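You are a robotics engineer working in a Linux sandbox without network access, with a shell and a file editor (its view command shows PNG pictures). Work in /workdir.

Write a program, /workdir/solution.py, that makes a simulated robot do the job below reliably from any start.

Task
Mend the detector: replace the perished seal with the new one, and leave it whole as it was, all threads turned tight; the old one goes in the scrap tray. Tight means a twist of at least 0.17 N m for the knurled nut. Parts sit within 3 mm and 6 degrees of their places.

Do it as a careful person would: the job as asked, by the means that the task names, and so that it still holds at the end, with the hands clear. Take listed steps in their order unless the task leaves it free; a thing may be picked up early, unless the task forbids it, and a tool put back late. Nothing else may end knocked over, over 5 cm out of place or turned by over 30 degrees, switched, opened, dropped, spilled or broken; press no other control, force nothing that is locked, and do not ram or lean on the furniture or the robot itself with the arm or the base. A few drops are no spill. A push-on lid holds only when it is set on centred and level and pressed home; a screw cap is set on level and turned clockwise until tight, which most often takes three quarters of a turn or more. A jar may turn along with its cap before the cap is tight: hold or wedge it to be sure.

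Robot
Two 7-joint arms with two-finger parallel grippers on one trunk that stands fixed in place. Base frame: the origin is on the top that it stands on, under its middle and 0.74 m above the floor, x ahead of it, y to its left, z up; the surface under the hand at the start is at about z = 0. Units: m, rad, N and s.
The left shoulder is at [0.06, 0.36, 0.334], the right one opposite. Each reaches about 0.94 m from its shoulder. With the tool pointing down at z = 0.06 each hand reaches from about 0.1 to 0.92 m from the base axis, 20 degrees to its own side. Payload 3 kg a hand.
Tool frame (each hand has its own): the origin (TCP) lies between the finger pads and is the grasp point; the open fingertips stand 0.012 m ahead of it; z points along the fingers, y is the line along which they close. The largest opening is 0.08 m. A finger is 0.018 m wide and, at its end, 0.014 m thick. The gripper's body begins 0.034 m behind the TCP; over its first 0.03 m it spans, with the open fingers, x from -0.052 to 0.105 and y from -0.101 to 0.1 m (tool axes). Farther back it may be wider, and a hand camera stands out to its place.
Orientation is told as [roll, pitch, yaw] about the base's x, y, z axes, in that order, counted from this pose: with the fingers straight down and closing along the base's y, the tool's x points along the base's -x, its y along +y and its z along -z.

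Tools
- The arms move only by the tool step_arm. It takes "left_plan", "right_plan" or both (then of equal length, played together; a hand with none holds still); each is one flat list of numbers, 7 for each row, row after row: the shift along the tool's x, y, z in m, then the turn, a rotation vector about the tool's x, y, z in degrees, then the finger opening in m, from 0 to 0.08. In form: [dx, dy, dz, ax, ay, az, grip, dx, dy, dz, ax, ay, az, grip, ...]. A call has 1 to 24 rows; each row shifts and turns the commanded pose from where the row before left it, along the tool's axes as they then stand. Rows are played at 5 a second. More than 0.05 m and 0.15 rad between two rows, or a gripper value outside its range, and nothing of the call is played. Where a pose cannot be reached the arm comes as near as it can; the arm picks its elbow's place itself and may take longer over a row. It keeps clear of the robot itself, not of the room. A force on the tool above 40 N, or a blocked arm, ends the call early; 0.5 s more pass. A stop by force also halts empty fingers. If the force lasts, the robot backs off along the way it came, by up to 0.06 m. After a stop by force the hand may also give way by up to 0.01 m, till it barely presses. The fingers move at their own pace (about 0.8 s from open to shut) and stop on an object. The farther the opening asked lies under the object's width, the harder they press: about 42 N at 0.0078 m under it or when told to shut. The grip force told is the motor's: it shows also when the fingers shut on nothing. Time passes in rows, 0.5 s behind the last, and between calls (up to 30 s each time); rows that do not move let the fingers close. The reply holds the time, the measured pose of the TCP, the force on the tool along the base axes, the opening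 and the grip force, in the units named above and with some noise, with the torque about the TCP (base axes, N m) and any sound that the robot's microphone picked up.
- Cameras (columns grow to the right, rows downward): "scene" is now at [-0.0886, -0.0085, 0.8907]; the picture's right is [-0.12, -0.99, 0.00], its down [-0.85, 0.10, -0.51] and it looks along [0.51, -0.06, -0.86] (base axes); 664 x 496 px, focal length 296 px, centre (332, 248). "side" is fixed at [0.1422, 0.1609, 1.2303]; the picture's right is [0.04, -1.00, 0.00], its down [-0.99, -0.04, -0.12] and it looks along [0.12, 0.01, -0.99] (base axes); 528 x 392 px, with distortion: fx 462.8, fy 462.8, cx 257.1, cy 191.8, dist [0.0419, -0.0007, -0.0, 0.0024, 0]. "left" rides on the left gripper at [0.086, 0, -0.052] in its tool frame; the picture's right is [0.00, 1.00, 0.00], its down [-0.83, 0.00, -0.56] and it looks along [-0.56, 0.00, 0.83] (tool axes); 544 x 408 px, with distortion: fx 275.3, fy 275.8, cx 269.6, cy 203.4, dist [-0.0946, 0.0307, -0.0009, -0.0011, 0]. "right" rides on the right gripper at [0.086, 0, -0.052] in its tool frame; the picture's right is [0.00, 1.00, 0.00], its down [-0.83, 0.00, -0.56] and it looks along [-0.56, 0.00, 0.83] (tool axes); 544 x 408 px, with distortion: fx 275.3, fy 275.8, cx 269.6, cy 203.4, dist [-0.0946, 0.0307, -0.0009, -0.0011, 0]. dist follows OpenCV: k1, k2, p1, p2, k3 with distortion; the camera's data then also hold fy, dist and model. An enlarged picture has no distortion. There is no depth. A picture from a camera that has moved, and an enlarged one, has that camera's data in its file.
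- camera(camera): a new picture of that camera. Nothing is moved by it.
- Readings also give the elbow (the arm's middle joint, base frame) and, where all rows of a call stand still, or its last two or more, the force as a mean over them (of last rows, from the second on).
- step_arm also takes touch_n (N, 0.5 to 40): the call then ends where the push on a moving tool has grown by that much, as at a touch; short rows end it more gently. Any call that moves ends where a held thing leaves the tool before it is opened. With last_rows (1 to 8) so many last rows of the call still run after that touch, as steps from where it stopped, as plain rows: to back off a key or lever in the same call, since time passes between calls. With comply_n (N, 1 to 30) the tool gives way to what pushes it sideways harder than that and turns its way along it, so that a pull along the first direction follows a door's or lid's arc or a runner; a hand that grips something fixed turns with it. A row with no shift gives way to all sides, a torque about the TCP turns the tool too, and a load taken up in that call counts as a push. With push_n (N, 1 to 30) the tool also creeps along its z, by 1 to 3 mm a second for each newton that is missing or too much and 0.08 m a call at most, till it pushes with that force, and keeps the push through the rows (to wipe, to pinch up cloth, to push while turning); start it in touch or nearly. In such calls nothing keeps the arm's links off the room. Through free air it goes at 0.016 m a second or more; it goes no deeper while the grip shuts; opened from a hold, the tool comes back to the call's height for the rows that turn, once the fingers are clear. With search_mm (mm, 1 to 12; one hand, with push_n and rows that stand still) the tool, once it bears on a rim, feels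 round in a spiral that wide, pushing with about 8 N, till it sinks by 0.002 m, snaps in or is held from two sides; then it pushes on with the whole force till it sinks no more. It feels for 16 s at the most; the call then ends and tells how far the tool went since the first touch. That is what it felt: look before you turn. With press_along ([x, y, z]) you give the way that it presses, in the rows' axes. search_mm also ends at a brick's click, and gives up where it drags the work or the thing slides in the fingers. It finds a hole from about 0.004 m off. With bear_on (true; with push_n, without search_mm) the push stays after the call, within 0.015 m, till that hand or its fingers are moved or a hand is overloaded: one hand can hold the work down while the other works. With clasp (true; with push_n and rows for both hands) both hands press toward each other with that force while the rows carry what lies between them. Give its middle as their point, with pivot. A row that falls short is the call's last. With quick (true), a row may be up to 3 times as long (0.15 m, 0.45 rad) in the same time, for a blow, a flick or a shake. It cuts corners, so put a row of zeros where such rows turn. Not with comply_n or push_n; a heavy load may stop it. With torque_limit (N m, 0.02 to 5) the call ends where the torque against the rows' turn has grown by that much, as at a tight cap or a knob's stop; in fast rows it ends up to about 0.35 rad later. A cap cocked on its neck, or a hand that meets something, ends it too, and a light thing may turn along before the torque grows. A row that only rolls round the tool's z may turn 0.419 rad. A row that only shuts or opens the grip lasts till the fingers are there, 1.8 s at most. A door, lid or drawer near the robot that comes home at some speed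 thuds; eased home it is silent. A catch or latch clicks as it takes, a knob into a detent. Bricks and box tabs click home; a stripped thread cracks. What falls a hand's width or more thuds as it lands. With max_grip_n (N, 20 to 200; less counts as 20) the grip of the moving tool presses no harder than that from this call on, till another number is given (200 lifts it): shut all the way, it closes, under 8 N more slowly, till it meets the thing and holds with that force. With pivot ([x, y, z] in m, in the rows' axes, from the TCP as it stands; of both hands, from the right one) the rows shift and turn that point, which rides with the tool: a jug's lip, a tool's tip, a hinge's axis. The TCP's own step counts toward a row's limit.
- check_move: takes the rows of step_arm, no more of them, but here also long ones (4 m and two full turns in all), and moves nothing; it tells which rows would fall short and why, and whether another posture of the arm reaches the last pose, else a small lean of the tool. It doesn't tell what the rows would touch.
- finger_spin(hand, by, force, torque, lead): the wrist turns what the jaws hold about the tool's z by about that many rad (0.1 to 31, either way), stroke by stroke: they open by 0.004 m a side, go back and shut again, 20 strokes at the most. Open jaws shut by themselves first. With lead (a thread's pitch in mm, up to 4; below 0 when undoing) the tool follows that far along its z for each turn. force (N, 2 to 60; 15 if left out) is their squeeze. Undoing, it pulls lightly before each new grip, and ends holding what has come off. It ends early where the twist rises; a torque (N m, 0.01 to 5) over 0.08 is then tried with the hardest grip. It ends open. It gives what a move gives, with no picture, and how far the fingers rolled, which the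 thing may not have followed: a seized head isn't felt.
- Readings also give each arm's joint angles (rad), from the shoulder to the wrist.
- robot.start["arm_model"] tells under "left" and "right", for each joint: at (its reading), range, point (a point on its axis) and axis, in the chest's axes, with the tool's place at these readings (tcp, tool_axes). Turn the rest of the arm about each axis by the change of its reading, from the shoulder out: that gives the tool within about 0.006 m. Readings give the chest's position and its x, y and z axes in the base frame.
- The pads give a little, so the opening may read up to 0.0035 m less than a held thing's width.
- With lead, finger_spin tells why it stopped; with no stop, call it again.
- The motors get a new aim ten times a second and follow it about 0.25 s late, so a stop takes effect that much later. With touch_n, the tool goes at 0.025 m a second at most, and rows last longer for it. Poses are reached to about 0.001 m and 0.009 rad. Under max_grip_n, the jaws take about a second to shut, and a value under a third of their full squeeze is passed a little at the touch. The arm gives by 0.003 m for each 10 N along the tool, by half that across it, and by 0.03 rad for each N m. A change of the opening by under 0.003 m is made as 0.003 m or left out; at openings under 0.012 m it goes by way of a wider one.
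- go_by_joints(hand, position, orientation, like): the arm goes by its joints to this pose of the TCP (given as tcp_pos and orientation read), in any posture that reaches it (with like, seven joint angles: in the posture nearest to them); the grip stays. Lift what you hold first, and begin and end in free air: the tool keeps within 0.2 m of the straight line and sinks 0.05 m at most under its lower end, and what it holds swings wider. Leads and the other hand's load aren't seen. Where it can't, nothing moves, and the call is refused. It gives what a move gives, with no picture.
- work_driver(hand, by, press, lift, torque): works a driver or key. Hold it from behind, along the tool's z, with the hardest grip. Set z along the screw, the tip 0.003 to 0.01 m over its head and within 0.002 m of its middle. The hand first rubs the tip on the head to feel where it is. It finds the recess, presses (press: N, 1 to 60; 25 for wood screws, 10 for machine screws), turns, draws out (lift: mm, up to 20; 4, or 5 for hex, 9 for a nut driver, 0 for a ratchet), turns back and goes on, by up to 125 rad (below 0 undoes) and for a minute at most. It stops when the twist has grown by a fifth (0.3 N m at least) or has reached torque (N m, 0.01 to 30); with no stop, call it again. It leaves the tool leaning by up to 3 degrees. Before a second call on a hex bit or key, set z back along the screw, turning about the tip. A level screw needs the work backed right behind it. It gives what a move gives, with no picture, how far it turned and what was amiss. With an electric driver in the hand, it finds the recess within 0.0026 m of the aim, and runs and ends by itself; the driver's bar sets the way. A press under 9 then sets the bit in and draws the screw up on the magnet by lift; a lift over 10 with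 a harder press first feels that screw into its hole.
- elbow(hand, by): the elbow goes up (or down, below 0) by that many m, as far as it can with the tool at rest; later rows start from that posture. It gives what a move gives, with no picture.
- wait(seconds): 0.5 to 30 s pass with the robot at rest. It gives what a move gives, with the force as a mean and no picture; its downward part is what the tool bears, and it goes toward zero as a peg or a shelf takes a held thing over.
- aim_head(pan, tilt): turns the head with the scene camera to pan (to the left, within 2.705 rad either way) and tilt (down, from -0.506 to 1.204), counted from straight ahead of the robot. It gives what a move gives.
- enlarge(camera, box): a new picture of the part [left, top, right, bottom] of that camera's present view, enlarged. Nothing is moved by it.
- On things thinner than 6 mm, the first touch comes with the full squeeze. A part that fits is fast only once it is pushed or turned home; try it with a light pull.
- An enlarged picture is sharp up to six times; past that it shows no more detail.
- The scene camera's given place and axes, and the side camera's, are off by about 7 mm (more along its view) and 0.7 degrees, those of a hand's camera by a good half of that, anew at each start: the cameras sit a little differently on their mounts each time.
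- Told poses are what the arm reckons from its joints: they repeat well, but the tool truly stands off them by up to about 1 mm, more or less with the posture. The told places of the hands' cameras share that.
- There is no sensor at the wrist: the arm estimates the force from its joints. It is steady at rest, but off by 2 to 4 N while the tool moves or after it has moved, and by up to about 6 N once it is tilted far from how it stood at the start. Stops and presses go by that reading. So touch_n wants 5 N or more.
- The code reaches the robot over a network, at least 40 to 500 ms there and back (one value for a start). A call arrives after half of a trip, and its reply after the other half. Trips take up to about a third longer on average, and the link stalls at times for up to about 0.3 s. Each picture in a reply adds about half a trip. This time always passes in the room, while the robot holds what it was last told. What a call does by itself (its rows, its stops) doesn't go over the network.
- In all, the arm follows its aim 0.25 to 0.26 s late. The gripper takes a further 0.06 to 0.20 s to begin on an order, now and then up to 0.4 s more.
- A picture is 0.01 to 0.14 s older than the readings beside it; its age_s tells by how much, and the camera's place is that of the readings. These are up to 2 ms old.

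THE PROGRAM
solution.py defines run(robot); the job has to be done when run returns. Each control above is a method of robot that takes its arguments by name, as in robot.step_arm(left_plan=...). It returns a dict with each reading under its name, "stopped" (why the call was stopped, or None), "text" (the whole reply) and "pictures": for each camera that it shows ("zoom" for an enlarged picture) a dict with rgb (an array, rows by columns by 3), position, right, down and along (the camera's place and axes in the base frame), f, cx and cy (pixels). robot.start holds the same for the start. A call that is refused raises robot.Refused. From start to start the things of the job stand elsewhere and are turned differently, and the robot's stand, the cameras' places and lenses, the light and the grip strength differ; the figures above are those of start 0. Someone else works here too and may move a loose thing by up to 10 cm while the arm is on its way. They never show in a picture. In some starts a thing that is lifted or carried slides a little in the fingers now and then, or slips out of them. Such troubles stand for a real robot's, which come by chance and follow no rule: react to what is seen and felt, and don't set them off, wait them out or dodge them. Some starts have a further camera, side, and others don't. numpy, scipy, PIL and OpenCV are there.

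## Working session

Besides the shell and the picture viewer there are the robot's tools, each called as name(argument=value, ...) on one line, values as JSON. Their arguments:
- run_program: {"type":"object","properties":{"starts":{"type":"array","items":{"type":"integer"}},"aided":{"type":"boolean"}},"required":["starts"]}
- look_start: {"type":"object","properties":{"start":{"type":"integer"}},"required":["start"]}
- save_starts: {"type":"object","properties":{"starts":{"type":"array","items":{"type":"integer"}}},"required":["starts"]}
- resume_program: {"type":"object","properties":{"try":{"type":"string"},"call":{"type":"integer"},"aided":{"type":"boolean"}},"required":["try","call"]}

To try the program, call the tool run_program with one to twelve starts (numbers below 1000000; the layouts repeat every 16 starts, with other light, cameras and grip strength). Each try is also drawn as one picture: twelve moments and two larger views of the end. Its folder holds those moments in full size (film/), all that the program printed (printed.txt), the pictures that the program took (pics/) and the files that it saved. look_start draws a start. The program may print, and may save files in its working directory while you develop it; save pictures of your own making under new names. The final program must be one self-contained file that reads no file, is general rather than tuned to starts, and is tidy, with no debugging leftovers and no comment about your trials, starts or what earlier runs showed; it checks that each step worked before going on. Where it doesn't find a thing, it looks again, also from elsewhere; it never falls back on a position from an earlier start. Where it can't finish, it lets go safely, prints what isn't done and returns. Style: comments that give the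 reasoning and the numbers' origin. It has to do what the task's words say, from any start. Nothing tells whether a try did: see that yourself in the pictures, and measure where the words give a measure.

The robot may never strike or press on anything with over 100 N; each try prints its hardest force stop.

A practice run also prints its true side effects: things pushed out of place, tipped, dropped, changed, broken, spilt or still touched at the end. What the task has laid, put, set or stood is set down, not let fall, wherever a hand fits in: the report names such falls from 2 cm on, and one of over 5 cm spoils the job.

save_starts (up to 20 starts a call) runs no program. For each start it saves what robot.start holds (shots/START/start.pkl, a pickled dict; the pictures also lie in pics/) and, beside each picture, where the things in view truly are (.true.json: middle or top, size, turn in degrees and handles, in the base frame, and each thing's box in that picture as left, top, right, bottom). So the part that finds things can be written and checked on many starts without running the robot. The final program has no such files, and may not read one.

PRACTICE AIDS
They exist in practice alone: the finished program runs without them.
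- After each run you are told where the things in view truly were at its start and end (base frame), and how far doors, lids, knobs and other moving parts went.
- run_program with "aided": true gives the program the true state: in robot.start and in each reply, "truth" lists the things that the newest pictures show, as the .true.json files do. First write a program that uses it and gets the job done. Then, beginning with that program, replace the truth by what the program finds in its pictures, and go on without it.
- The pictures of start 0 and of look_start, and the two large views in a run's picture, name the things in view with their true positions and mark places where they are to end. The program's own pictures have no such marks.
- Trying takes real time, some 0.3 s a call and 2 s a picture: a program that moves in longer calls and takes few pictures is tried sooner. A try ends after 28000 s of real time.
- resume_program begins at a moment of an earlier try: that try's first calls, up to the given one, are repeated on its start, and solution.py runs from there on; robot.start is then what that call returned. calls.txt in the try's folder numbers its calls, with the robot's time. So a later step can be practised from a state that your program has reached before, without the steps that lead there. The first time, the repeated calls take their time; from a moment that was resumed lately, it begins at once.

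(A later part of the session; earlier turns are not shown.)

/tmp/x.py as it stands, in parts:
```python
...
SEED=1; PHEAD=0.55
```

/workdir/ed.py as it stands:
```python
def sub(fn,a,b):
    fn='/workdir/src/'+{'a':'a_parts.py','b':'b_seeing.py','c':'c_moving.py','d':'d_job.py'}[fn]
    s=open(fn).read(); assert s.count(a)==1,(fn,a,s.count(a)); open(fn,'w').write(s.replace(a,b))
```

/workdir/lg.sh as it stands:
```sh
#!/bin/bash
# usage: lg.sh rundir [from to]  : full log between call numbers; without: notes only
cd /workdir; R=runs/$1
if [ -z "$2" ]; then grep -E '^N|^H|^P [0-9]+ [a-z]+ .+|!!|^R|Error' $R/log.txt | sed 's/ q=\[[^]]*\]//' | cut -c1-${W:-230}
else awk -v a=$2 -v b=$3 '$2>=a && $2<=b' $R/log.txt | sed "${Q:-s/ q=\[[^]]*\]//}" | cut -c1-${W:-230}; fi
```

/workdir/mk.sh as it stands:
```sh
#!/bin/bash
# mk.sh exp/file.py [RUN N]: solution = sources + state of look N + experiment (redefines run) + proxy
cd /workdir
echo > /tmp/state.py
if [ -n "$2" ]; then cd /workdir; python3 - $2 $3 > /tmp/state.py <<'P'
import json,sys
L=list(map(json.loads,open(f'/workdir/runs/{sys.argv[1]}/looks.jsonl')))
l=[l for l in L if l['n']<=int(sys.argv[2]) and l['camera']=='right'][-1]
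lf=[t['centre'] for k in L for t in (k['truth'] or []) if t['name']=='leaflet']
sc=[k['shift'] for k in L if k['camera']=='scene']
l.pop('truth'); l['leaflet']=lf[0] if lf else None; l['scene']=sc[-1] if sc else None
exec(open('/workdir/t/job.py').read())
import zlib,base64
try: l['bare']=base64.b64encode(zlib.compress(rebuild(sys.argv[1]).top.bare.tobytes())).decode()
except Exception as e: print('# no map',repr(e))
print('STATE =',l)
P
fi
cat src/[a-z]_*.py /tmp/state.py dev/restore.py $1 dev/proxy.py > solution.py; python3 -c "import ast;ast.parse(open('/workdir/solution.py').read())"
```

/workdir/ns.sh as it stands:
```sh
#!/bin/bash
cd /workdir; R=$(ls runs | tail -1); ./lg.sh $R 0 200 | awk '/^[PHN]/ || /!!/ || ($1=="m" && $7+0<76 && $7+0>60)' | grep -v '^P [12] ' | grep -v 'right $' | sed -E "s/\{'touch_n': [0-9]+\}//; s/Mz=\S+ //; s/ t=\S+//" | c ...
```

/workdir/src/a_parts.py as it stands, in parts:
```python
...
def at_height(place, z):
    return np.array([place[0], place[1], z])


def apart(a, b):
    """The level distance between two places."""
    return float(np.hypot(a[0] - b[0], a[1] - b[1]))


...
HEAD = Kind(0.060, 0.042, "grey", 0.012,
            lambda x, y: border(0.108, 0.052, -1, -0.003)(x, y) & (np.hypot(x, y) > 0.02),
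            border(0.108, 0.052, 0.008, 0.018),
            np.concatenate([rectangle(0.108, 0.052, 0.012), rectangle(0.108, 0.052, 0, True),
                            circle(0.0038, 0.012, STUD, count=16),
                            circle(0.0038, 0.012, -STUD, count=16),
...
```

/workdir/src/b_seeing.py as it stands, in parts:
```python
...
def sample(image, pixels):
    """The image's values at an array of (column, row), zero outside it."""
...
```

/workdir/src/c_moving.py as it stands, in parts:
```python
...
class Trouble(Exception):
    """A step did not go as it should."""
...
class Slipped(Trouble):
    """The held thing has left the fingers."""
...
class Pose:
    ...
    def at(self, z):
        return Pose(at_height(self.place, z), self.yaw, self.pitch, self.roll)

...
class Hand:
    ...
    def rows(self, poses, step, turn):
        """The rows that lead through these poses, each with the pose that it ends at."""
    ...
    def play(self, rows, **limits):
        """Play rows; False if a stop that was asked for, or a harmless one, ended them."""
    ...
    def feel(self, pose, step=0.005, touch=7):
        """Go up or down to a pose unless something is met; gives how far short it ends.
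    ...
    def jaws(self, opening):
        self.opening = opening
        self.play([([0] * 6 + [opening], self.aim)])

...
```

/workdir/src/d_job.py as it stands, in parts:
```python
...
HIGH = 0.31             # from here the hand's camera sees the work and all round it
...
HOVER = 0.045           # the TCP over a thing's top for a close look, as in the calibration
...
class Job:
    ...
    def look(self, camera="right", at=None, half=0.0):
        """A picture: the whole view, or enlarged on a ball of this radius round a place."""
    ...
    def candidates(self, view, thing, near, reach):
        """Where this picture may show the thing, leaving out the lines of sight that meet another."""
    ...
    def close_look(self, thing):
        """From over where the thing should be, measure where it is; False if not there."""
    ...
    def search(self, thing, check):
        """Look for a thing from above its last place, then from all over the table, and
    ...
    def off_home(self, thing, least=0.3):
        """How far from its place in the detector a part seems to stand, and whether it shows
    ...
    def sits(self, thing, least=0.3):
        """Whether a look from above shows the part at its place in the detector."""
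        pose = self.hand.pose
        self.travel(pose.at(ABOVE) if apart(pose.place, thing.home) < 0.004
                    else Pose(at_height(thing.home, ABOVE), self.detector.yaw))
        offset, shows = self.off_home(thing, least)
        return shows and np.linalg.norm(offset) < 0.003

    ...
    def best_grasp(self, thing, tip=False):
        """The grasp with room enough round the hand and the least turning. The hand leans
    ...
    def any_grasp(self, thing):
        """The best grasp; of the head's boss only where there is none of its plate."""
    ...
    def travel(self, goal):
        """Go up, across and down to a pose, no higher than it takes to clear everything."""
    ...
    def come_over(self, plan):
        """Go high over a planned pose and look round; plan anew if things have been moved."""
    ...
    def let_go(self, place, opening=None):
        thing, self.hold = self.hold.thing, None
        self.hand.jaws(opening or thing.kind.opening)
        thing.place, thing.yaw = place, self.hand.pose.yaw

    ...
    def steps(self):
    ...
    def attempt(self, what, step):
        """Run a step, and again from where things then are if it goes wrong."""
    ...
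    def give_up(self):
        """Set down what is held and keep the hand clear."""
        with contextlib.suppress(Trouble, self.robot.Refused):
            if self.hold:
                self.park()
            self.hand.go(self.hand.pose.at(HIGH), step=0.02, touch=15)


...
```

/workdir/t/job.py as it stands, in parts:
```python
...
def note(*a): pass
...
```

```bash
cd /workdir && f(){ ./lg.sh $1 $2 $3 | sed -E "s/\{'touch_n': [0-9]+\}//; s/Mz=\S+ //; s/ t=\S+//" | cut -c1-${4:-170}; }; for r in 075_start9 075_start13 075_start4 075_start7 075_start1 075_start6; do n=$(./lg.sh $r | grep -m1 'TROUBLE stopped' | awk '{print $2}'); echo "== $r $n"; f $r $((n-7)) $((n+1)); done
```

```text
== 075_start9 169
m 162 17 [200.9 140.1 309.6] [0.2 0.0 29.0] F[0.7 1.3 0.7] w=72.1 gf=0.0   
P 163 right 
m 164 aim_head [201.1 140.1 309.5] [0.2 0.0 29.3] F[0.8 1.5 0.9] w=72.1 gf=0.0 {'pan': 0.0, 'tilt': 1.1}  
P 165 scene 
P 166 scene 
N 166 search sight tube (([0.4326 0.2682 0.    ] 0.60234535))
m 168 7 [432.4 268.0 308.9] [0.0 0.3 29.3] F[-0.2 1.2 0.7] w=72.1 gf=0.1   
m 169 3 [433.4 267.3 230.6] [0.3 0.1 29.3] F[1.0 0.9 0.6] w=72.1 gf=0.2  !! stopped in row 3 (right hand): the force on the tool passed its limit at 40 N (the readings ar
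N 169 TROUBLE stopped in row 3 (right hand): the force on the tool passed its limit at 40 N (the readings are from after the stop); the commanded pose is now the measured
P 170 right 
== 075_start13 169
m 162 aim_head [300.3 100.5 310.3] [0.0 0.1 -162.7] F[-0.6 -0.2 -1.9] w=72.5 gf=0.0 {'pan': 0.0, 'tilt': 1.1}  
P 163 scene 
P 164 scene 
N 164 search vent head (([ 0.46  -0.124  0.   ] 0.8754685) ([ 0.092 -0.116  0.   ] 0.715184) ([ 0.168 -0.064  0.   ] 0.6833254) ([ 0.174 -0.06   0.   ] 0.728001) ([ 0.102
m 166 11 [460.4 -124.1 309.7] [0.0 0.0 112.3] F[0.1 -0.4 -1.3] w=72.5 gf=0.1   
m 167 3 [460.2 -124.1 224.8] [-0.1 0.1 112.5] F[-0.6 -1.0 -0.4] w=72.5 gf=0.1   
P 168 right 
N 168 moved? vent head [ 0.46  -0.124  0.   ] [ 0.552 -0.136  0.   ] 0.55350816 0.5718
m 169 5 [462.4 -118.2 156.6] [-3.3 0.4 113.0] F[-0.4 -0.5 -3.1] w=72.5 gf=0.0  !! stopped in row 5 (right hand): the force on the tool passed its limit at 57 N (the readi
N 169 TROUBLE stopped in row 5 (right hand): the force on the tool passed its limit at 57 N (the readings are from after the stop); the commanded pose is now the measured
P 170 right 
== 075_start4 223
c 216 right hand would fall short: row 4, 5 (row 4: the arm is stretched; short by 0.053 m and 0.349 rad; no clear posture reaches the last pose f
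c 217 right hand would fall short: row 2, 3 (row 2: the arm is stretched; short by 0.081 m and 0.035 rad; no clear posture reaches the last pose f
c 218 right hand would fall short: row 2, 3 (row 2: the arm is stretched; short by 0.01 m and 0.0 rad; no clear posture reaches the last pose from
m 220 14 [559.7 330.6 310.7] [-0.2 41.8 174.2] F[1.5 0.7 1.5] w=72.0 gf=0.1   
m 221 3 [559.3 331.7 229.0] [-0.7 42.3 173.9] F[-1.5 -1.3 9.7] w=71.8 gf=0.0   
P 222 right 
m 223 4 [559.4 338.4 214.0] [-5.7 43.6 170.6] F[0.6 1.7 1.4] w=72.0 gf=0.1  !! stopped in row 3 (right hand): the force on the tool passed its limit at 50 N (the readings
N 223 TROUBLE stopped in row 3 (right hand): the force on the tool passed its limit at 50 N (the readings are from after the stop); the commanded pose is now the measured
P 224 right 
== 075_start7 198
c 191 right hand would fall short: row 2, 3 (row 2: the arm is stretched; short by 0.007 m and 0.017 rad; no clear posture reaches the last pose f
c 192 right hand would fall short: row 2, 3 (row 2: the arm is stretched; short by 0.114 m and 0.017 rad; no clear posture reaches the last pose f
c 193 right hand would fall short: row 2, 3 (row 2: the arm is stretched; short by 0.141 m and 0.122 rad; no clear posture reaches the last pose f
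m 195 3 [272.1 104.6 224.7] [0.1 24.9 20.5] F[2.5 -1.6 1.4] w=72.0 gf=0.1   
m 196 12 [460.0 383.4 226.1] [0.0 -14.7 31.8] F[0.2 -3.2 2.8] w=72.0 gf=0.1   
P 197 right 
m 198 2 [455.5 386.8 210.7] [-2.9 -17.1 31.6] F[-1.6 -0.4 2.5] w=72.0 gf=0.1  !! stopped in row 2 (right hand): the force on the tool passed its limit at 44 N (the readin
N 198 TROUBLE stopped in row 2 (right hand): the force on the tool passed its limit at 44 N (the readings are from after the stop); the commanded pose is now the measured
P 199 right 
== 075_start1 248
m 241 aim_head [353.4 98.5 310.3] [0.0 -0.3 12.5] F[0.1 -0.3 -1.6] w=71.5 gf=0.0 {'pan': 0.0, 'tilt': 1.1}  
P 242 scene 
P 243 scene 
N 243 search vent head (([0.2688 0.1747 0.    ] 0.7097014) ([0.4808 0.2067 0.    ] 0.67588174) ([ 0.6608 -0.0653  0.    ] 0.57553506) ([ 0.282 -0.2    0.   ] 0.7341653) (
m 245 12 [480.6 207.0 310.0] [0.2 -0.2 105.2] F[0.2 -0.9 -0.1] w=71.5 gf=0.1   
m 246 3 [481.1 206.9 224.7] [-0.2 0.1 105.2] F[0.0 -0.5 -1.5] w=71.5 gf=0.1   
P 247 right 
N 247 moved? vent head [0.4808 0.2067 0.    ] [0.5088 0.1867 0.    ] 0.52196705 0.5079
m 248 5 [481.2 206.6 161.2] [-0.2 0.1 105.1] F[-0.3 -0.1 -0.4] w=71.5 gf=0.0  !! stopped in row 4 (right hand): the force on the tool passed its limit at 40 N (the readin
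N 248 TROUBLE stopped in row 4 (right hand): the force on the tool passed its limit at 40 N (the readings are from after the stop); the commanded pose is now the measured
P 249 right 
== 075_start6 410
m 403 aim_head [335.3 140.2 310.3] [0.0 0.1 16.1] F[-0.1 -0.1 1.5] w=44.5 gf=0.1 {'pan': 0.0, 'tilt': 1.1}  
P 404 scene 
P 405 scene 
N 405 search vent head (([ 0.4154 -0.1642  0.    ] 0.9770622) ([0.4874 0.1838 0.    ] 0.6627879) ([ 0.382 -0.248  0.   ] 0.6936276) ([ 0.422 -0.16   0.   ] 0.6704962))
m 407 12 [487.4 183.7 309.9] [0.2 -0.3 105.4] F[0.4 -2.7 0.2] w=44.5 gf=0.0   
m 408 3 [487.0 184.6 225.6] [0.1 -0.3 105.2] F[0.7 0.1 -0.2] w=44.5 gf=0.2   
P 409 right tray[398 -196 11]y-112
N 409 moved? vent head [0.4874 0.1838 0.    ] [0.5274 0.1678 0.    ] 0.5590768 0.6085
m 410 5 [486.7 185.5 145.8] [-0.2 0.0 105.1] F[1.0 -2.6 -0.8] w=44.5 gf=0.0  !! stopped in row 5 (right hand): the force on the tool passed its limit at 40 N (the reading
N 410 TROUBLE stopped in row 5 (right hand): the force on the tool passed its limit at 40 N (the readings are from after the stop); the commanded pose is now the measured
P 411 right 
```

```bash
cd /workdir && f(){ ./lg.sh $1 $2 $3 | sed -E "s/\{'touch_n': [0-9]+\}//; s/Mz=\S+ //" | cut -c1-${4:-130}; }; for r in 075_start5 075_start10; do for n in $(./lg.sh $r | grep 'TROUBLE a part' | awk '{print $2}'); do echo "== $r $n"; f $r $((n-4)) $((n+1)); done; done
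```

```text
== 075_start5 73
m 70 t=148.2 1 [334.8 99.2 225.0] [0.1 0.3 145.9] F[0.9 -1.6 -1.0] w=24.1 gf=26.9   
m 71 t=149.8 5 [434.9 14.7 224.4] [0.0 0.1 150.0] F[0.2 -0.9 0.3] w=24.1 gf=26.8   
P 72 right nut[435 15 216]
H 72 knurled nut [-0.1 -0.3 -0.1] tilt 0 w 24.1
N 72 t=149.8 park knurled nut [0.435  0.0147 0.0165] 150
m 73 t=151.6 6 [435.8 15.1 116.4] [0.1 0.1 150.0] F[0.9 -0.9 1.9] w=18.7 gf=0.6  !! stopped in row 4 (right hand): the held thing 
N 73 t=151.6 TROUBLE a part has slipped out of the fingers
P 74 right nut[447 29 13]t72
H 74 knurled nut [2.5 -17.8 94.9] tilt 72 w 18.7
== 075_start5 152
m 148 t=247.1 6 [508.5 -19.1 17.1] [0.0 -22.1 26.7] F[0.4 -0.8 2.3] w=42.1 gf=0.0   
m 149 t=248.3 1 [508.6 -19.1 17.2] [0.0 -22.1 26.7] F[0.3 -0.9 2.3] w=23.8 gf=26.9   
N 149 t=248.3 width 0.0238
m 150 t=250.6 8 [508.0 -19.7 52.2] [0.0 -22.1 26.7] F[-0.1 0.1 0.2] w=23.8 gf=26.6   
m 152 t=252.7 5 [508.1 -19.3 170.0] [0.2 -21.7 26.7] F[1.0 0.9 1.0] w=19.3 gf=0.0  !! stopped in row 4 (right hand): the held thin
N 152 t=252.7 TROUBLE a part has slipped out of the fingers
P 153 right nut[515 -25 8]
H 153 knurled nut [56.6 -8.8 147.3] tilt 0 w 19.3
== 075_start10 102
m 98 t=244.4 1 [335.2 180.9 177.4] [-0.1 0.1 35.0] F[-0.7 0.8 -1.1] w=33.0 gf=0.2   
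m 99 t=247.9 12 [335.6 181.7 177.8] [-0.1 0.0 35.0] F[-1.6 0.9 -0.8] w=33.3 gf=0.2   
m 100 t=250.4 6 [335.4 181.4 177.7] [-0.5 0.2 145.1] F[-1.8 1.4 -1.4] w=24.1 gf=21.4   
N 100 t=250.4 width 0.0241
m 101 t=252.5 7 [335.5 181.0 189.1] [-0.4 0.2 145.4] F[-1.4 1.4 -2.5] w=24.1 gf=21.7   
m 102 t=254.3 6 [336.3 180.8 215.0] [-0.5 0.2 145.4] F[-0.7 0.9 -1.5] w=18.2 gf=0.1  !! stopped in row 6 (right hand): the held th
N 102 t=254.3 TROUBLE a part has slipped out of the fingers
P 103 right gasket[335 140 136] nut[336 179 171]t21
H 103 knurled nut [0.6 2.0 35.5] tilt 21 w 18.2
```

```bash
cd /workdir && for r in 075_start1 075_start3 075_start6 075_start13; do echo "== $r"; ./lg.sh $r 0 460 | awk '/DROP/{p=1} p' | grep -E '^[NH]' | grep -E 'DROP|TROUBLE|width|close|^H|park|sits' | sed -E "s/ t=\S+//" | cut -c1-130 | head -24; done
```

```text
== 075_start1
N 123 DROP vent head 2 11
N 125 TROUBLE test drop
H 126 vent head [-58.1 -112.1 210.8] tilt 0 w 63.5
N 146 close vent head [0.4332 0.1154 0.    ] (([0.432 0.117 0.   ] 144.9 0.9483 ))
N 149 close vent head [0.432 0.117 0.   ] (([0.4319 0.1169 0.    ] 144.9 0.9347 ))
N 161 width 0.0515
N 163 DROP vent head 4 7
N 165 TROUBLE test drop
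H 166 vent head [25.6 -71.0 201.9] tilt 0 w 63.7
N 182 close vent head [0.3399 0.1248 0.    ] (([0.3373 0.1211 0.    ] 85.96 0.8604 ))
N 187 width 0.023
H 192 vent head [-0.8 -0.8 -0.1] tilt 0 w 23.0
N 192 park vent head [ 0.4354 -0.0851  0.03  ] 171.2
N 199 close vent head [ 0.4354 -0.0851  0.    ] (([ 0.436  -0.0847  0.    ] 92.07 0.9296 ))
N 204 width 0.0515
H 208 vent head [0.2 0.5 -0.6] tilt 0 w 51.5
N 214 sits vent head [ 0.361  -0.0589  0.    ] 0.4146 0.8744 0.835
N 218 width 0.0515
N 221 DROP vent head 2 11
N 223 TROUBLE test drop
H 224 vent head [-36.7 -27.6 216.0] tilt 122 w 63.7
N 236 close vent head [0.3528 0.0987 0.    ] (([0.3792 0.1116 0.    ] 30.28 0.1946 ))
N 248 TROUBLE stopped in row 4 (right hand): the force on the tool passed its limit at 40 N (the readings are from after the stop)
N 258 close vent head [0.3528 0.0987 0.    ] (([0.3442 0.0985 0.    ] 48.86 0.304 ))
== 075_start3
N 123 DROP vent head 6 8
N 125 TROUBLE test drop
H 126 vent head [-21.4 -23.1 211.8] tilt 0 w 63.5
N 138 close vent head [0.2171 0.182  0.    ] (([0.2158 0.181  0.    ] 44.66 0.8998 ))
N 143 width 0.0515
H 148 vent head [-0.4 -0.8 4.1] tilt 1 w 51.5
N 148 park vent head [0.1599 0.1902 0.0165] 64.71
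N 159 close vent head [0.1599 0.1902 0.    ] (([0.1596 0.1902 0.    ] 64.87 0.9232 ))
N 162 close vent head [0.1596 0.1902 0.    ] (([0.1599 0.19   0.    ] 64.98 0.9117 ))
N 167 width 0.0515
N 169 DROP vent head 2 7
N 171 TROUBLE test drop
H 172 vent head [-7.0 59.3 202.2] tilt 0 w 63.5
N 184 close vent head [0.2561 0.202  0.    ] ()
N 197 close vent head [0.21 0.18 0.  ] (([0.2033 0.1791 0.    ] 72.51 0.9285 ))
N 202 width 0.0515
H 206 vent head [0.6 0.4 0.3] tilt 0 w 51.5
N 212 sits vent head [-0.281  -0.0427  0.    ] -0.1437 0.8896 0.8536
N 216 width 0.0515
N 219 DROP vent head 1 8
N 221 TROUBLE test drop
H 222 vent head [41.9 53.8 203.0] tilt 10 w 63.5
N 238 close vent head [0.211  0.1388 0.    ] (([0.2154 0.1377 0.    ] 82.34 0.6485 ))
N 243 TROUBLE the fingers met something on the way down to the vent head
== 075_start6
N 126 DROP vent head 3 8
N 128 TROUBLE test drop
H 129 vent head [23.0 80.2 212.3] tilt 0 w 63.5
N 141 close vent head [0.1615 0.199  0.    ] (([0.1632 0.2002 0.    ] 65.98 0.9448 ))
N 144 close vent head [0.1632 0.2002 0.    ] (([0.1632 0.2001 0.    ] 65.92 0.9347 ))
N 149 width 0.0515
N 151 DROP vent head 0 7
N 153 TROUBLE test drop
H 154 vent head [-5.5 21.7 201.7] tilt 0 w 63.5
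N 167 close vent head [0.1968 0.1993 0.    ] (([0.1951 0.1957 0.    ] 85.95 0.9431 ))
N 172 width 0.0515
H 176 vent head [0.1 0.6 0.9] tilt 1 w 51.5
N 183 sits vent head [-0.1772  0.5477  0.    ] 0.08782 0.8273 0.8308
N 187 width 0.0515
N 190 DROP vent head 3 8
N 192 TROUBLE test drop
H 193 vent head [-20.2 9.0 209.1] tilt 5 w 63.5
N 205 close vent head [0.2495 0.1945 0.    ] (([0.249  0.1917 0.    ] 104.4 0.593 ))
N 210 width 0.0232
H 215 vent head [2.7 0.0 -2.8] tilt 5 w 23.2
N 215 park vent head [0.1854 0.1898 0.03  ] 32.15
N 222 close vent head [0.1854 0.1898 0.    ] (([0.1835 0.1888 0.    ] 155.1 0.8992 ))
N 225 close vent head [0.1835 0.1888 0.    ] (([0.1835 0.1888 0.    ] 155.1 0.8921 ))
N 230 width 0.0515
== 075_start13
N 127 DROP vent head 1 13
N 129 TROUBLE test drop
H 130 vent head [-276.0 12.1 206.8] tilt 90 w 63.5
N 139 close vent head [ 0.2876 -0.0065  0.    ] (([0.2688 0.0287 0.    ] 44.96 0.3748 ))
N 169 TROUBLE stopped in row 5 (right hand): the force on the tool passed its limit at 57 N (the readings are from after the stop)
N 185 TROUBLE stopped in row 5 (right hand): the force on the tool passed its limit at 40 N (the readings are from after the stop)
N 201 TROUBLE stopped in row 5 (right hand): the force on the tool passed its limit at 40 N (the readings are from after the stop)
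N 279 TROUBLE the vent head is not to be found
```

```bash
cd /workdir && python3 - <<'E'
from ed import sub
sub('a','''# Fallen beside the detector, the head leaves the palm no room across it, but its boss is round.
HEAD_BY_BOSS = replace(HEAD, hold_z=0.030, width=0.022,''','''# A fallen head may lie aslant or leave the palm no room across its plate; its boss is round.
HEAD_BY_BOSS = replace(HEAD, hold_z=0.030, width=0.023,''')
sub('d','''    def any_grasp(self, thing):
        """The best grasp; of the head's boss only where there is none of its plate."""
        if thing is self.head:
            thing.kind = HEAD
            with contextlib.suppress(OutOfReach):
                return self.best_grasp(thing)
            thing.kind = HEAD_BY_BOSS
        return self.best_grasp(thing)

''','')
sub('d','''self.come_over(lambda: self.any_grasp(thing))''','''self.come_over(lambda: self.best_grasp(thing))''')
sub('d','''pose = self.any_grasp(thing)''','''pose = self.best_grasp(thing)''')
sub('d','''        note("width", self.hand.width)
''','')
sub('d','''        if thing.on_detector and not self.hold:
            if thing in self.nuts:''','''        if thing is self.head and not self.hold:
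            thing.kind = HEAD_BY_BOSS if self.retries and not thing.on_detector else HEAD
        if thing.on_detector and not self.hold:
            if thing in self.nuts:''')
sub('d','''        self.let_go(at_height(pose.place, 0))
''','''        self.let_go(at_height(pose.place, 0))
        if thing is self.head:
            thing.kind = HEAD
''')
sub('d','''    def find(self, thing):
        with contextlib.suppress(OutOfReach):       # the place of a fallen thing is only a guess
            if self.close_look(thing):
                return
        self.search(thing, self.close_look)
''','''    def wary_look(self, thing):
        """A close look at a guessed place. The leaflet's pictures pass for things, and it
        overhangs bare table: so look from straight above first, and feel the way down."""
        pose = self.best_grasp(thing)
        self.travel(pose.at(HIGH))
        return (bool(self.candidates(self.look(), thing, thing.place, 0.03))
                and not self.hand.feel(pose.at(thing.kind.height + 2 * HOVER), touch=10)
                and self.close_look(thing))

    def find(self, thing):
        """Measure where a loose thing is. One that has fallen may be anywhere, even on its seat."""
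        with contextlib.suppress(OutOfReach):
            if self.close_look(thing):
                return
        if self.sits(thing, 0.5, 0.012):
            thing.place = thing.home
            raise Trouble(f"the {thing.name} has fallen onto the detector")
        self.search(thing, self.wary_look)
''')
sub('d','''    def sits(self, thing, least=0.3):''','''    def sits(self, thing, least=0.3, within=0.003):''')
sub('d','''        return shows and np.linalg.norm(offset) < 0.003''','''        return shows and np.linalg.norm(offset) < within''')
sub('d','''            if not self.off_home(seal, 0)[1]:
''','''            if not self.sits(seal, 0, 0.012):
''')
E
grep -n "find(\|def take_off" -A0 src/d_job.py; sed -n '/def take_off/,/def fit(/p' src/d_job.py
```

```text
196:    def find(self, thing):
--
665:    def take_off(self, thing):
--
682:            self.find(thing)
    def take_off(self, thing):
        """Take a part off the detector and see that it stands upright on the table."""
        if thing is self.head and not self.hold:
            thing.kind = HEAD_BY_BOSS if self.retries and not thing.on_detector else HEAD
        if thing.on_detector and not self.hold:
            if thing in self.nuts:
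                self.unscrew(thing)
            else:
                try:
                    self.grasp(thing, self.seat_pose(thing))
                except Trouble:
                    if not self.hold and not self.hand.grips and self.hand.opening == thing.kind.shut:
                        thing.place = at_height(thing.place, 0)
                    raise
        for _ in range(6):
            if self.hold:
                self.park()
            self.find(thing)
            pose = self.best_grasp(thing)
            if thing.kind in FALLEN:
                with contextlib.suppress(OutOfReach):   # then it is first moved as it lies
                    pose = self.best_grasp(thing, tip=True)
            elif pose.pitch == 0 and thing.kind is not HEAD_BY_BOSS:
                return pose
            self.grasp(thing, pose)
        raise Trouble(f"the {thing.name} cannot be stood upright in a free place")

    def fit(self, thing):
```

```bash
cd /workdir && cat > exp/e20.py <<'E'

def run(robot):
    import random
    job=Job(robot); hand=job.hand
    rng=random.Random(int(robot.start['right_tcp_pos'][0]*1e4)+SEED)
    armed=[None]; play=hand.play
    def dropping(rows,**limits):
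        if job.hold and job.hold.thing is armed[0] and rows and apart(rows[-1][1].place,hand.aim.place)>0.05:
            armed[0]=None; k=rng.randrange(len(rows)); o=min(hand.width+0.012,0.08) if not job.hold.thing.kind.soft else 0.062
            note("DROP",job.hold.thing.name,k,len(rows))
            rr=[(r[:6]+[o if i>=k-1 else r[6]],p) for i,(r,p) in enumerate(rows)][:k+2]
            try: play(rr)
            except Trouble: pass
            hand.jaws(o)
            raise Slipped("test drop")
        return play(rows,**limits)
    hand.play=dropping
    which={"first nut off":job.nuts[0],"second nut off":job.nuts[1],"vent head off":job.head,"perished seal into the scrap tray":job.old_seal,"new seal on":job.new_seal,
           "vent head on":job.head,"second nut on":job.nuts[1],"first nut on":job.nuts[0]}
    chosen=rng.sample(sorted(which),2)
    for what,step in job.steps():
        armed[0]=which[what] if what in chosen else None
        if not job.attempt(what,step):
            job.give_up(); print('FAILED',what); return
    print('DONE',chosen)
E
(cat exp/e20.py; echo "SEED=1") > /tmp/x.py; ./mk.sh /tmp/x.py
```

```text
(no output)
```

run_program(starts=[16,17,18,19,20,21,22,23,24,25,26,29], aided=true)

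```text
start 16: the program ran to its end; ended at 847 s after 457 calls; force stops 0; side effects: none; picture: runs/076_start16/film.png
truly, at the start (base frame, m): detector float middle [0.335, 0.14, 0.073], turned -90.0 degrees; seal middle [0.379, -0.017, 0.006], turned -127.0 degrees; sight tube middle [0.335, 0.14, 0.094], turned -90.0 degrees; vent head middle [0.335, 0.14, 0.164], turned -90.0 degrees; knurled nut middle [0.335, 0.181, 0.163], turned -90.0 degrees; knurled nut middle [0.335, 0.099, 0.163], turned -90.0 degrees; perished seal middle [0.335, 0.14, 0.048], turned -90.0 degrees; scrap tray top [0.459, -0.23, 0.004], turned -122.0 degrees; leaflet middle [0.572, 0.515, 0.133], turned -81.0 degrees; scrap tray middle [0.459, -0.23, 0.011], turned -122.0 degrees
truly, at the end (base frame, m): detector float middle [0.335, 0.14, 0.073], turned -90.0 degrees; seal middle [0.335, 0.14, 0.048], turned -152.0 degrees; sight tube middle [0.335, 0.139, 0.094], turned -90.0 degrees; vent head middle [0.335, 0.141, 0.164], turned -89.0 degrees; knurled nut middle [0.335, 0.181, 0.163], turned 146.0 degrees; knurled nut middle [0.335, 0.099, 0.163], turned -172.0 degrees; perished seal middle [0.459, -0.23, 0.01], turned -77.0 degrees; scrap tray top [0.459, -0.23, 0.004], turned -122.0 degrees; leaflet middle [0.572, 0.515, 0.133], turned -81.0 degrees
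vent head on: test drop
first nut on: test drop
DONE ['first nut on', 'vent head on']

start 17: the program ran to its end; ended at 995 s after 441 calls; force stops 0; side effects: none; picture: runs/076_start17/film.png
truly, at the start (base frame, m): detector float middle [0.235, 0.14, 0.073], turned -90.0 degrees; seal middle [0.188, -0.008, 0.006], turned 86.0 degrees; sight tube middle [0.235, 0.14, 0.094], turned -90.0 degrees; vent head middle [0.235, 0.14, 0.164], turned -90.0 degrees; knurled nut middle [0.235, 0.181, 0.163], turned -90.0 degrees; knurled nut middle [0.235, 0.099, 0.163], turned -90.0 degrees; perished seal middle [0.235, 0.14, 0.048], turned -90.0 degrees; scrap tray top [0.252, -0.234, 0.004], turned -127.0 degrees; leaflet middle [0.501, 0.371, 0.133], turned -82.0 degrees
truly, at the end (base frame, m): detector float middle [0.235, 0.139, 0.073], turned -90.0 degrees; seal middle [0.235, 0.14, 0.048], turned 66.0 degrees; sight tube middle [0.235, 0.14, 0.094], turned -153.0 degrees; vent head middle [0.235, 0.14, 0.164], turned -90.0 degrees; knurled nut middle [0.235, 0.181, 0.163], turned 87.0 degrees; knurled nut middle [0.235, 0.099, 0.163], turned 144.0 degrees; perished seal middle [0.258, -0.239, 0.01], turned -81.0 degrees; scrap tray top [0.252, -0.234, 0.004], turned -127.0 degrees; leaflet middle [0.501, 0.371, 0.133], turned -82.0 degrees; door lever middle [0.722, 1.011, 0.281], turned to -0.0 degrees (shut 0.0, open 40.0)
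truly, parts that move: door lever turns from 0 (shut) to 40 (open) degrees: -0 at the start, -0 to -0 on the way, -0 at the end
vent head off: test drop
vent head on: test drop
DONE ['vent head on', 'vent head off']

start 18: the program ran to its end; ended at 1182 s after 517 calls; force stops 1, the hardest at 40 N; side effects: none; picture: runs/076_start18/film.png
truly, at the start (base frame, m): detector float middle [0.185, 0.19, 0.073], turned -90.0 degrees; seal middle [0.247, 0.027, 0.006], turned -32.0 degrees; sight tube middle [0.185, 0.19, 0.094], turned -90.0 degrees; vent head middle [0.185, 0.19, 0.164], turned -90.0 degrees; knurled nut middle [0.185, 0.231, 0.163], turned -90.0 degrees; knurled nut middle [0.185, 0.149, 0.163], turned -90.0 degrees; perished seal middle [0.185, 0.19, 0.048], turned -90.0 degrees; scrap tray top [0.235, -0.208, 0.004], turned -103.0 degrees; leaflet middle [0.391, 0.514, 0.133], turned -89.0 degrees
truly, at the end (base frame, m): detector float middle [0.186, 0.189, 0.073], turned -90.0 degrees; seal middle [0.185, 0.19, 0.048], turned -58.0 degrees; sight tube middle [0.185, 0.189, 0.094], turned -78.0 degrees; vent head middle [0.185, 0.189, 0.164], turned -90.0 degrees; knurled nut middle [0.185, 0.231, 0.163], turned -56.0 degrees; knurled nut middle [0.185, 0.149, 0.163], turned 45.0 degrees; perished seal middle [0.234, -0.209, 0.01], turned -58.0 degrees; scrap tray top [0.235, -0.208, 0.004], turned -103.0 degrees; leaflet middle [0.391, 0.514, 0.133], turned -89.0 degrees
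second nut off: test drop
second nut off: stopped in row 11 (right hand): the force on the tool passed its limit at 40 N (the readings are from after the stop); the commanded pose is now the measured one
second nut on: test drop
DONE ['second nut on', 'second nut off']

start 19: the program ran to its end; ended at 935 s after 806 calls; force stops 0; side effects: none; picture: runs/076_start19/film.png
truly, at the start (base frame, m): detector float middle [0.335, 0.14, 0.073], turned -90.0 degrees; seal middle [0.186, -0.046, 0.006], turned -38.0 degrees; sight tube middle [0.335, 0.14, 0.094], turned -90.0 degrees; vent head middle [0.335, 0.14, 0.164], turned -90.0 degrees; knurled nut middle [0.335, 0.181, 0.163], turned -90.0 degrees; knurled nut middle [0.335, 0.099, 0.163], turned -90.0 degrees; perished seal middle [0.335, 0.14, 0.048], turned -90.0 degrees; scrap tray top [0.31, -0.226, 0.004], turned -92.0 degrees; leaflet middle [0.506, 0.461, 0.133], turned -102.0 degrees
truly, at the end (base frame, m): detector float middle [0.336, 0.139, 0.073], turned -90.0 degrees; seal middle [0.335, 0.14, 0.048], turned -54.0 degrees; sight tube middle [0.335, 0.141, 0.094], turned -90.0 degrees; top gasket middle [0.336, 0.14, 0.136], turned -90.0 degrees; vent head middle [0.123, 0.212, 0.021], turned -78.0 degrees; knurled nut middle [0.186, 0.089, 0.008], turned 53.0 degrees; knurled nut middle [0.361, -0.01, 0.008], turned 79.0 degrees; perished seal middle [0.31, -0.226, 0.01], turned -47.0 degrees; scrap tray top [0.31, -0.226, 0.004], turned -92.0 degrees; scrap tray middle [0.31, -0.226, 0.011], turned -92.0 degrees
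vent head on: test drop
vent head on: the vent head is not to be found
vent head on: the vent head is not to be found
vent head on: the vent head is not to be found
vent head on: the vent head is not to be found
FAILED vent head on

start 20: the program ran to its end; ended at 1105 s after 612 calls; force stops 0; side effects: none; picture: runs/076_start20/film.png
truly, at the start (base frame, m): detector float middle [0.335, 0.14, 0.073], turned -90.0 degrees; seal middle [0.223, -0.002, 0.006], turned 125.0 degrees; sight tube middle [0.335, 0.14, 0.094], turned -90.0 degrees; vent head middle [0.335, 0.14, 0.164], turned -90.0 degrees; knurled nut middle [0.335, 0.181, 0.163], turned -90.0 degrees; knurled nut middle [0.335, 0.099, 0.163], turned -90.0 degrees; perished seal middle [0.335, 0.14, 0.048], turned -90.0 degrees; scrap tray top [0.459, -0.102, 0.004], turned -64.0 degrees; leaflet middle [0.561, 0.325, 0.133], turned -74.0 degrees; scrap tray middle [0.459, -0.102, 0.011], turned -64.0 degrees
truly, at the end (base frame, m): detector float middle [0.335, 0.14, 0.073], turned -90.0 degrees; seal middle [0.335, 0.14, 0.048], turned 110.0 degrees; sight tube middle [0.336, 0.14, 0.094], turned -93.0 degrees; vent head middle [0.335, 0.14, 0.164], turned -90.0 degrees; knurled nut middle [0.335, 0.181, 0.163], turned -16.0 degrees; knurled nut middle [0.335, 0.099, 0.163], turned 33.0 degrees; perished seal middle [0.463, -0.11, 0.01], turned -110.0 degrees; scrap tray top [0.459, -0.102, 0.004], turned -64.0 degrees; leaflet middle [0.561, 0.325, 0.133], turned -74.0 degrees; scrap tray middle [0.459, -0.102, 0.011], turned -64.0 degrees
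perished seal into the scrap tray: a part has slipped out of the fingers
second nut on: test drop
second nut on: a nut is no longer on its stud
first nut on: a part has slipped out of the fingers
first nut on: test drop
first nut on: a nut is no longer on its stud
DONE ['second nut on', 'first nut on']

start 21: the program ran to its end; ended at 970 s after 621 calls; force stops 0; side effects: fob seal old was dropped, not set down; picture: runs/076_start21/film.png
truly, at the start (base frame, m): detector float middle [0.335, 0.14, 0.073], turned -90.0 degrees; seal middle [0.201, 0.096, 0.006], turned -109.0 degrees; sight tube middle [0.335, 0.14, 0.094], turned -90.0 degrees; vent head middle [0.335, 0.14, 0.164], turned -90.0 degrees; knurled nut middle [0.335, 0.181, 0.163], turned -90.0 degrees; knurled nut middle [0.335, 0.099, 0.163], turned -90.0 degrees; perished seal middle [0.335, 0.14, 0.048], turned -90.0 degrees; scrap tray top [0.238, -0.081, 0.004], turned -129.0 degrees; leaflet middle [0.543, 0.429, 0.133], turned -90.0 degrees
truly, at the end (base frame, m): detector float middle [0.335, 0.14, 0.073], turned -90.0 degrees; seal middle [0.335, 0.14, 0.048], turned -101.0 degrees; sight tube middle [0.334, 0.14, 0.094], turned -78.0 degrees; vent head middle [0.335, 0.141, 0.164], turned -90.0 degrees; knurled nut middle [0.335, 0.181, 0.163], turned -64.0 degrees; knurled nut middle [0.381, 0.06, 0.014], turned 96.0 degrees; perished seal middle [0.245, -0.087, 0.01], turned -83.0 degrees; scrap tray top [0.238, -0.081, 0.004], turned -129.0 degrees; scrap tray middle [0.238, -0.081, 0.011], turned -129.0 degrees
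second nut off: test drop
perished seal into the scrap tray: a part has slipped out of the fingers
first nut on: test drop
first nut on: a nut is no longer on its stud
first nut on: the knurled nut is not to be found
first nut on: the knurled nut is not to be found
first nut on: the knurled nut is not to be found
FAILED first nut on

start 22: the program ran to its end; ended at 990 s after 470 calls; force stops 0; side effects: none; picture: runs/076_start22/film.png
truly, at the start (base frame, m): detector float middle [0.335, 0.14, 0.073], turned -90.0 degrees; seal middle [0.353, -0.003, 0.006], turned -176.0 degrees; sight tube middle [0.335, 0.14, 0.094], turned -90.0 degrees; vent head middle [0.335, 0.14, 0.164], turned -90.0 degrees; knurled nut middle [0.335, 0.181, 0.163], turned -90.0 degrees; knurled nut middle [0.335, 0.099, 0.163], turned -90.0 degrees; perished seal middle [0.335, 0.14, 0.048], turned -90.0 degrees; scrap tray top [0.398, -0.196, 0.004], turned -112.0 degrees; leaflet middle [0.502, 0.358, 0.133], turned -83.0 degrees; scrap tray middle [0.398, -0.196, 0.011], turned -112.0 degrees
truly, at the end (base frame, m): detector float middle [0.335, 0.139, 0.073], turned -89.0 degrees; seal middle [0.335, 0.14, 0.048], turned -151.0 degrees; sight tube middle [0.335, 0.139, 0.094], turned -87.0 degrees; vent head middle [0.335, 0.139, 0.164], turned -90.0 degrees; knurled nut middle [0.335, 0.181, 0.163], turned 47.0 degrees; knurled nut middle [0.335, 0.099, 0.163], turned 22.0 degrees; perished seal middle [0.399, -0.197, 0.01], turned -66.0 degrees; scrap tray top [0.398, -0.196, 0.004], turned -112.0 degrees; leaflet middle [0.502, 0.358, 0.133], turned -83.0 degrees
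new seal on: test drop
vent head on: test drop
DONE ['vent head on', 'new seal on']

start 23: the program ran to its end; ended at 685 s after 411 calls; force stops 0; side effects: none; picture: runs/076_start23/film.png
truly, at the start (base frame, m): detector float middle [0.235, 0.09, 0.073], turned -90.0 degrees; seal middle [0.319, 0.058, 0.006], turned 2.0 degrees; sight tube middle [0.235, 0.09, 0.094], turned -90.0 degrees; vent head middle [0.235, 0.09, 0.164], turned -90.0 degrees; knurled nut middle [0.235, 0.131, 0.163], turned -90.0 degrees; knurled nut middle [0.235, 0.049, 0.163], turned -90.0 degrees; perished seal middle [0.235, 0.09, 0.048], turned -90.0 degrees; scrap tray top [0.356, -0.121, 0.004], turned 94.0 degrees; leaflet middle [0.468, 0.362, 0.133], turned -89.0 degrees
truly, at the end (base frame, m): detector float middle [0.235, 0.09, 0.073], turned -90.0 degrees; seal middle [0.319, 0.058, 0.006], turned 2.0 degrees; sight tube middle [0.235, 0.09, 0.094], turned -90.0 degrees; top gasket middle [0.235, 0.09, 0.136], turned -90.0 degrees; vent head middle [0.235, 0.09, 0.164], turned -90.0 degrees; knurled nut middle [0.229, 0.117, 0.163], turned 107.0 degrees; knurled nut middle [0.21, -0.059, 0.008], turned 57.0 degrees; perished seal middle [0.235, 0.09, 0.048], turned -90.0 degrees; scrap tray top [0.356, -0.121, 0.004], turned 94.0 degrees; scrap tray middle [0.356, -0.121, 0.011], turned 94.0 degrees; door lever middle [0.722, 0.961, 0.281], turned to -0.0 degrees (shut 0.0, open 40.0)
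truly, parts that move: door lever turns from 0 (shut) to 40 (open) degrees: -0 at the start, -0 to -0 on the way, -0 at the end
second nut off: test drop
second nut off: the knurled nut is not to be found
second nut off: the knurled nut is not to be found
second nut off: the knurled nut is not to be found
second nut off: the knurled nut is not to be found
FAILED second nut off

start 24: the program ran to its end; ended at 667 s after 935 calls; force stops 0; side effects: none; picture: runs/076_start24/film.png
truly, at the start (base frame, m): detector float middle [0.285, 0.19, 0.073], turned -90.0 degrees; seal middle [0.359, -0.008, 0.006], turned -118.0 degrees; sight tube middle [0.285, 0.19, 0.094], turned -90.0 degrees; vent head middle [0.285, 0.19, 0.164], turned -90.0 degrees; knurled nut middle [0.285, 0.231, 0.163], turned -90.0 degrees; knurled nut middle [0.285, 0.149, 0.163], turned -90.0 degrees; perished seal middle [0.285, 0.19, 0.048], turned -90.0 degrees; scrap tray top [0.211, -0.176, 0.004], turned -86.0 degrees; leaflet middle [0.54, 0.568, 0.133], turned -84.0 degrees
truly, at the end (base frame, m): detector float middle [0.285, 0.19, 0.073], turned -90.0 degrees; seal middle [0.359, -0.008, 0.006], turned -118.0 degrees; sight tube middle [0.285, 0.19, 0.094], turned -90.0 degrees; vent head middle [0.285, 0.19, 0.164], turned -90.0 degrees; knurled nut middle [0.718, 0.2, -0.099], turned 73.0 degrees; knurled nut middle [0.16, 0.165, 0.008], turned -26.0 degrees; perished seal middle [0.285, 0.19, 0.048], turned -90.0 degrees; scrap tray top [0.211, -0.176, 0.004], turned -86.0 degrees; scrap tray middle [0.211, -0.176, 0.011], turned -86.0 degrees; leaflet middle [0.54, 0.568, 0.133], turned -84.0 degrees
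second nut off: test drop
second nut off: the knurled nut is not to be found
second nut off: the knurled nut is not to be found
second nut off: the knurled nut is not to be found
second nut off: the knurled nut is not to be found
FAILED second nut off

start 25: the program ran to its end; ended at 1025 s after 553 calls; force stops 0; side effects: none; picture: runs/076_start25/film.png
truly, at the start (base frame, m): seal middle [0.167, -0.024, 0.006], turned -51.0 degrees; sight tube middle [0.135, 0.14, 0.094], turned -90.0 degrees; vent head middle [0.135, 0.14, 0.164], turned -90.0 degrees; knurled nut middle [0.135, 0.181, 0.163], turned -90.0 degrees; knurled nut middle [0.135, 0.099, 0.163], turned -90.0 degrees; perished seal middle [0.135, 0.14, 0.048], turned -90.0 degrees; scrap tray top [0.166, -0.179, 0.004], turned -68.0 degrees; leaflet middle [0.364, 0.443, 0.133], turned -107.0 degrees
truly, at the end (base frame, m): seal middle [0.134, 0.14, 0.048], turned -38.0 degrees; sight tube middle [0.135, 0.14, 0.094], turned -105.0 degrees; vent head middle [0.135, 0.14, 0.164], turned -90.0 degrees; knurled nut middle [0.135, 0.181, 0.163], turned -136.0 degrees; knurled nut middle [0.135, 0.099, 0.163], turned 36.0 degrees; perished seal middle [0.167, -0.18, 0.01], turned -21.0 degrees; scrap tray top [0.166, -0.179, 0.004], turned -68.0 degrees; leaflet middle [0.393, 0.539, 0.133], turned -101.0 degrees; scrap tray middle [0.166, -0.179, 0.011], turned -68.0 degrees
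truly, parts that move: door lever turns from 0 (shut) to 40 (open) degrees: -0 at the start, -0 to -0 on the way, -0 at the end
second nut off: test drop
vent head off: a part has slipped out of the fingers
vent head on: test drop
vent head on: a part has slipped out of the fingers
DONE ['vent head on', 'second nut off']

start 26: the program ran to its end; ended at 1008 s after 649 calls; force stops 0; side effects: none; picture: runs/076_start26/film.png
truly, at the start (base frame, m): detector float middle [0.335, 0.14, 0.073], turned -90.0 degrees; seal middle [0.436, 0.147, 0.006], turned -113.0 degrees; sight tube middle [0.335, 0.14, 0.094], turned -90.0 degrees; vent head middle [0.335, 0.14, 0.164], turned -90.0 degrees; knurled nut middle [0.335, 0.181, 0.163], turned -90.0 degrees; knurled nut middle [0.335, 0.099, 0.163], turned -90.0 degrees; perished seal middle [0.335, 0.14, 0.048], turned -90.0 degrees; scrap tray top [0.394, -0.249, 0.004], turned -51.0 degrees; leaflet middle [0.606, 0.392, 0.133], turned -94.0 degrees; scrap tray middle [0.394, -0.249, 0.011], turned -51.0 degrees
truly, at the end (base frame, m): detector float middle [0.336, 0.139, 0.073], turned -90.0 degrees; seal middle [0.335, 0.14, 0.048], turned -156.0 degrees; sight tube middle [0.335, 0.14, 0.094], turned -87.0 degrees; vent head middle [0.335, 0.141, 0.164], turned -90.0 degrees; knurled nut middle [0.283, 0.146, 0.014], turned -166.0 degrees; knurled nut middle [0.36, -0.011, 0.008], turned 100.0 degrees; perished seal middle [0.395, -0.248, 0.01], turned -97.0 degrees; scrap tray top [0.394, -0.249, 0.004], turned -51.0 degrees; scrap tray middle [0.394, -0.249, 0.011], turned -51.0 degrees
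second nut off: test drop
second nut on: test drop
second nut on: the knurled nut is not to be found
second nut on: the knurled nut is not to be found
second nut on: the knurled nut is not to be found
second nut on: the knurled nut is not to be found
FAILED second nut on

start 29: the program ran to its end; ended at 939 s after 436 calls; force stops 0; side effects: none; picture: runs/076_start29/film.png
truly, at the start (base frame, m): seal middle [0.299, -0.037, 0.006], turned -156.0 degrees; sight tube middle [0.265, 0.074, 0.094], turned -135.0 degrees; vent head middle [0.265, 0.074, 0.164], turned -135.0 degrees; knurled nut middle [0.294, 0.103, 0.163], turned -135.0 degrees; knurled nut middle [0.236, 0.045, 0.163], turned -135.0 degrees; perished seal middle [0.265, 0.074, 0.048], turned -135.0 degrees; scrap tray top [0.138, -0.086, 0.004], turned -148.0 degrees; leaflet middle [0.614, 0.026, 0.133], turned -135.0 degrees
truly, at the end (base frame, m): seal middle [0.265, 0.075, 0.048], turned -171.0 degrees; sight tube middle [0.265, 0.074, 0.094], turned -42.0 degrees; vent head middle [0.266, 0.074, 0.164], turned -135.0 degrees; knurled nut middle [0.294, 0.103, 0.163], turned -141.0 degrees; knurled nut middle [0.236, 0.045, 0.163], turned -20.0 degrees; perished seal middle [0.137, -0.086, 0.01], turned 170.0 degrees; scrap tray top [0.138, -0.086, 0.004], turned -148.0 degrees; scrap tray middle [0.138, -0.086, 0.011], turned -148.0 degrees; leaflet middle [0.614, 0.026, 0.133], turned -135.0 degrees
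first nut off: test drop
vent head on: test drop
DONE ['vent head on', 'first nut off']
```

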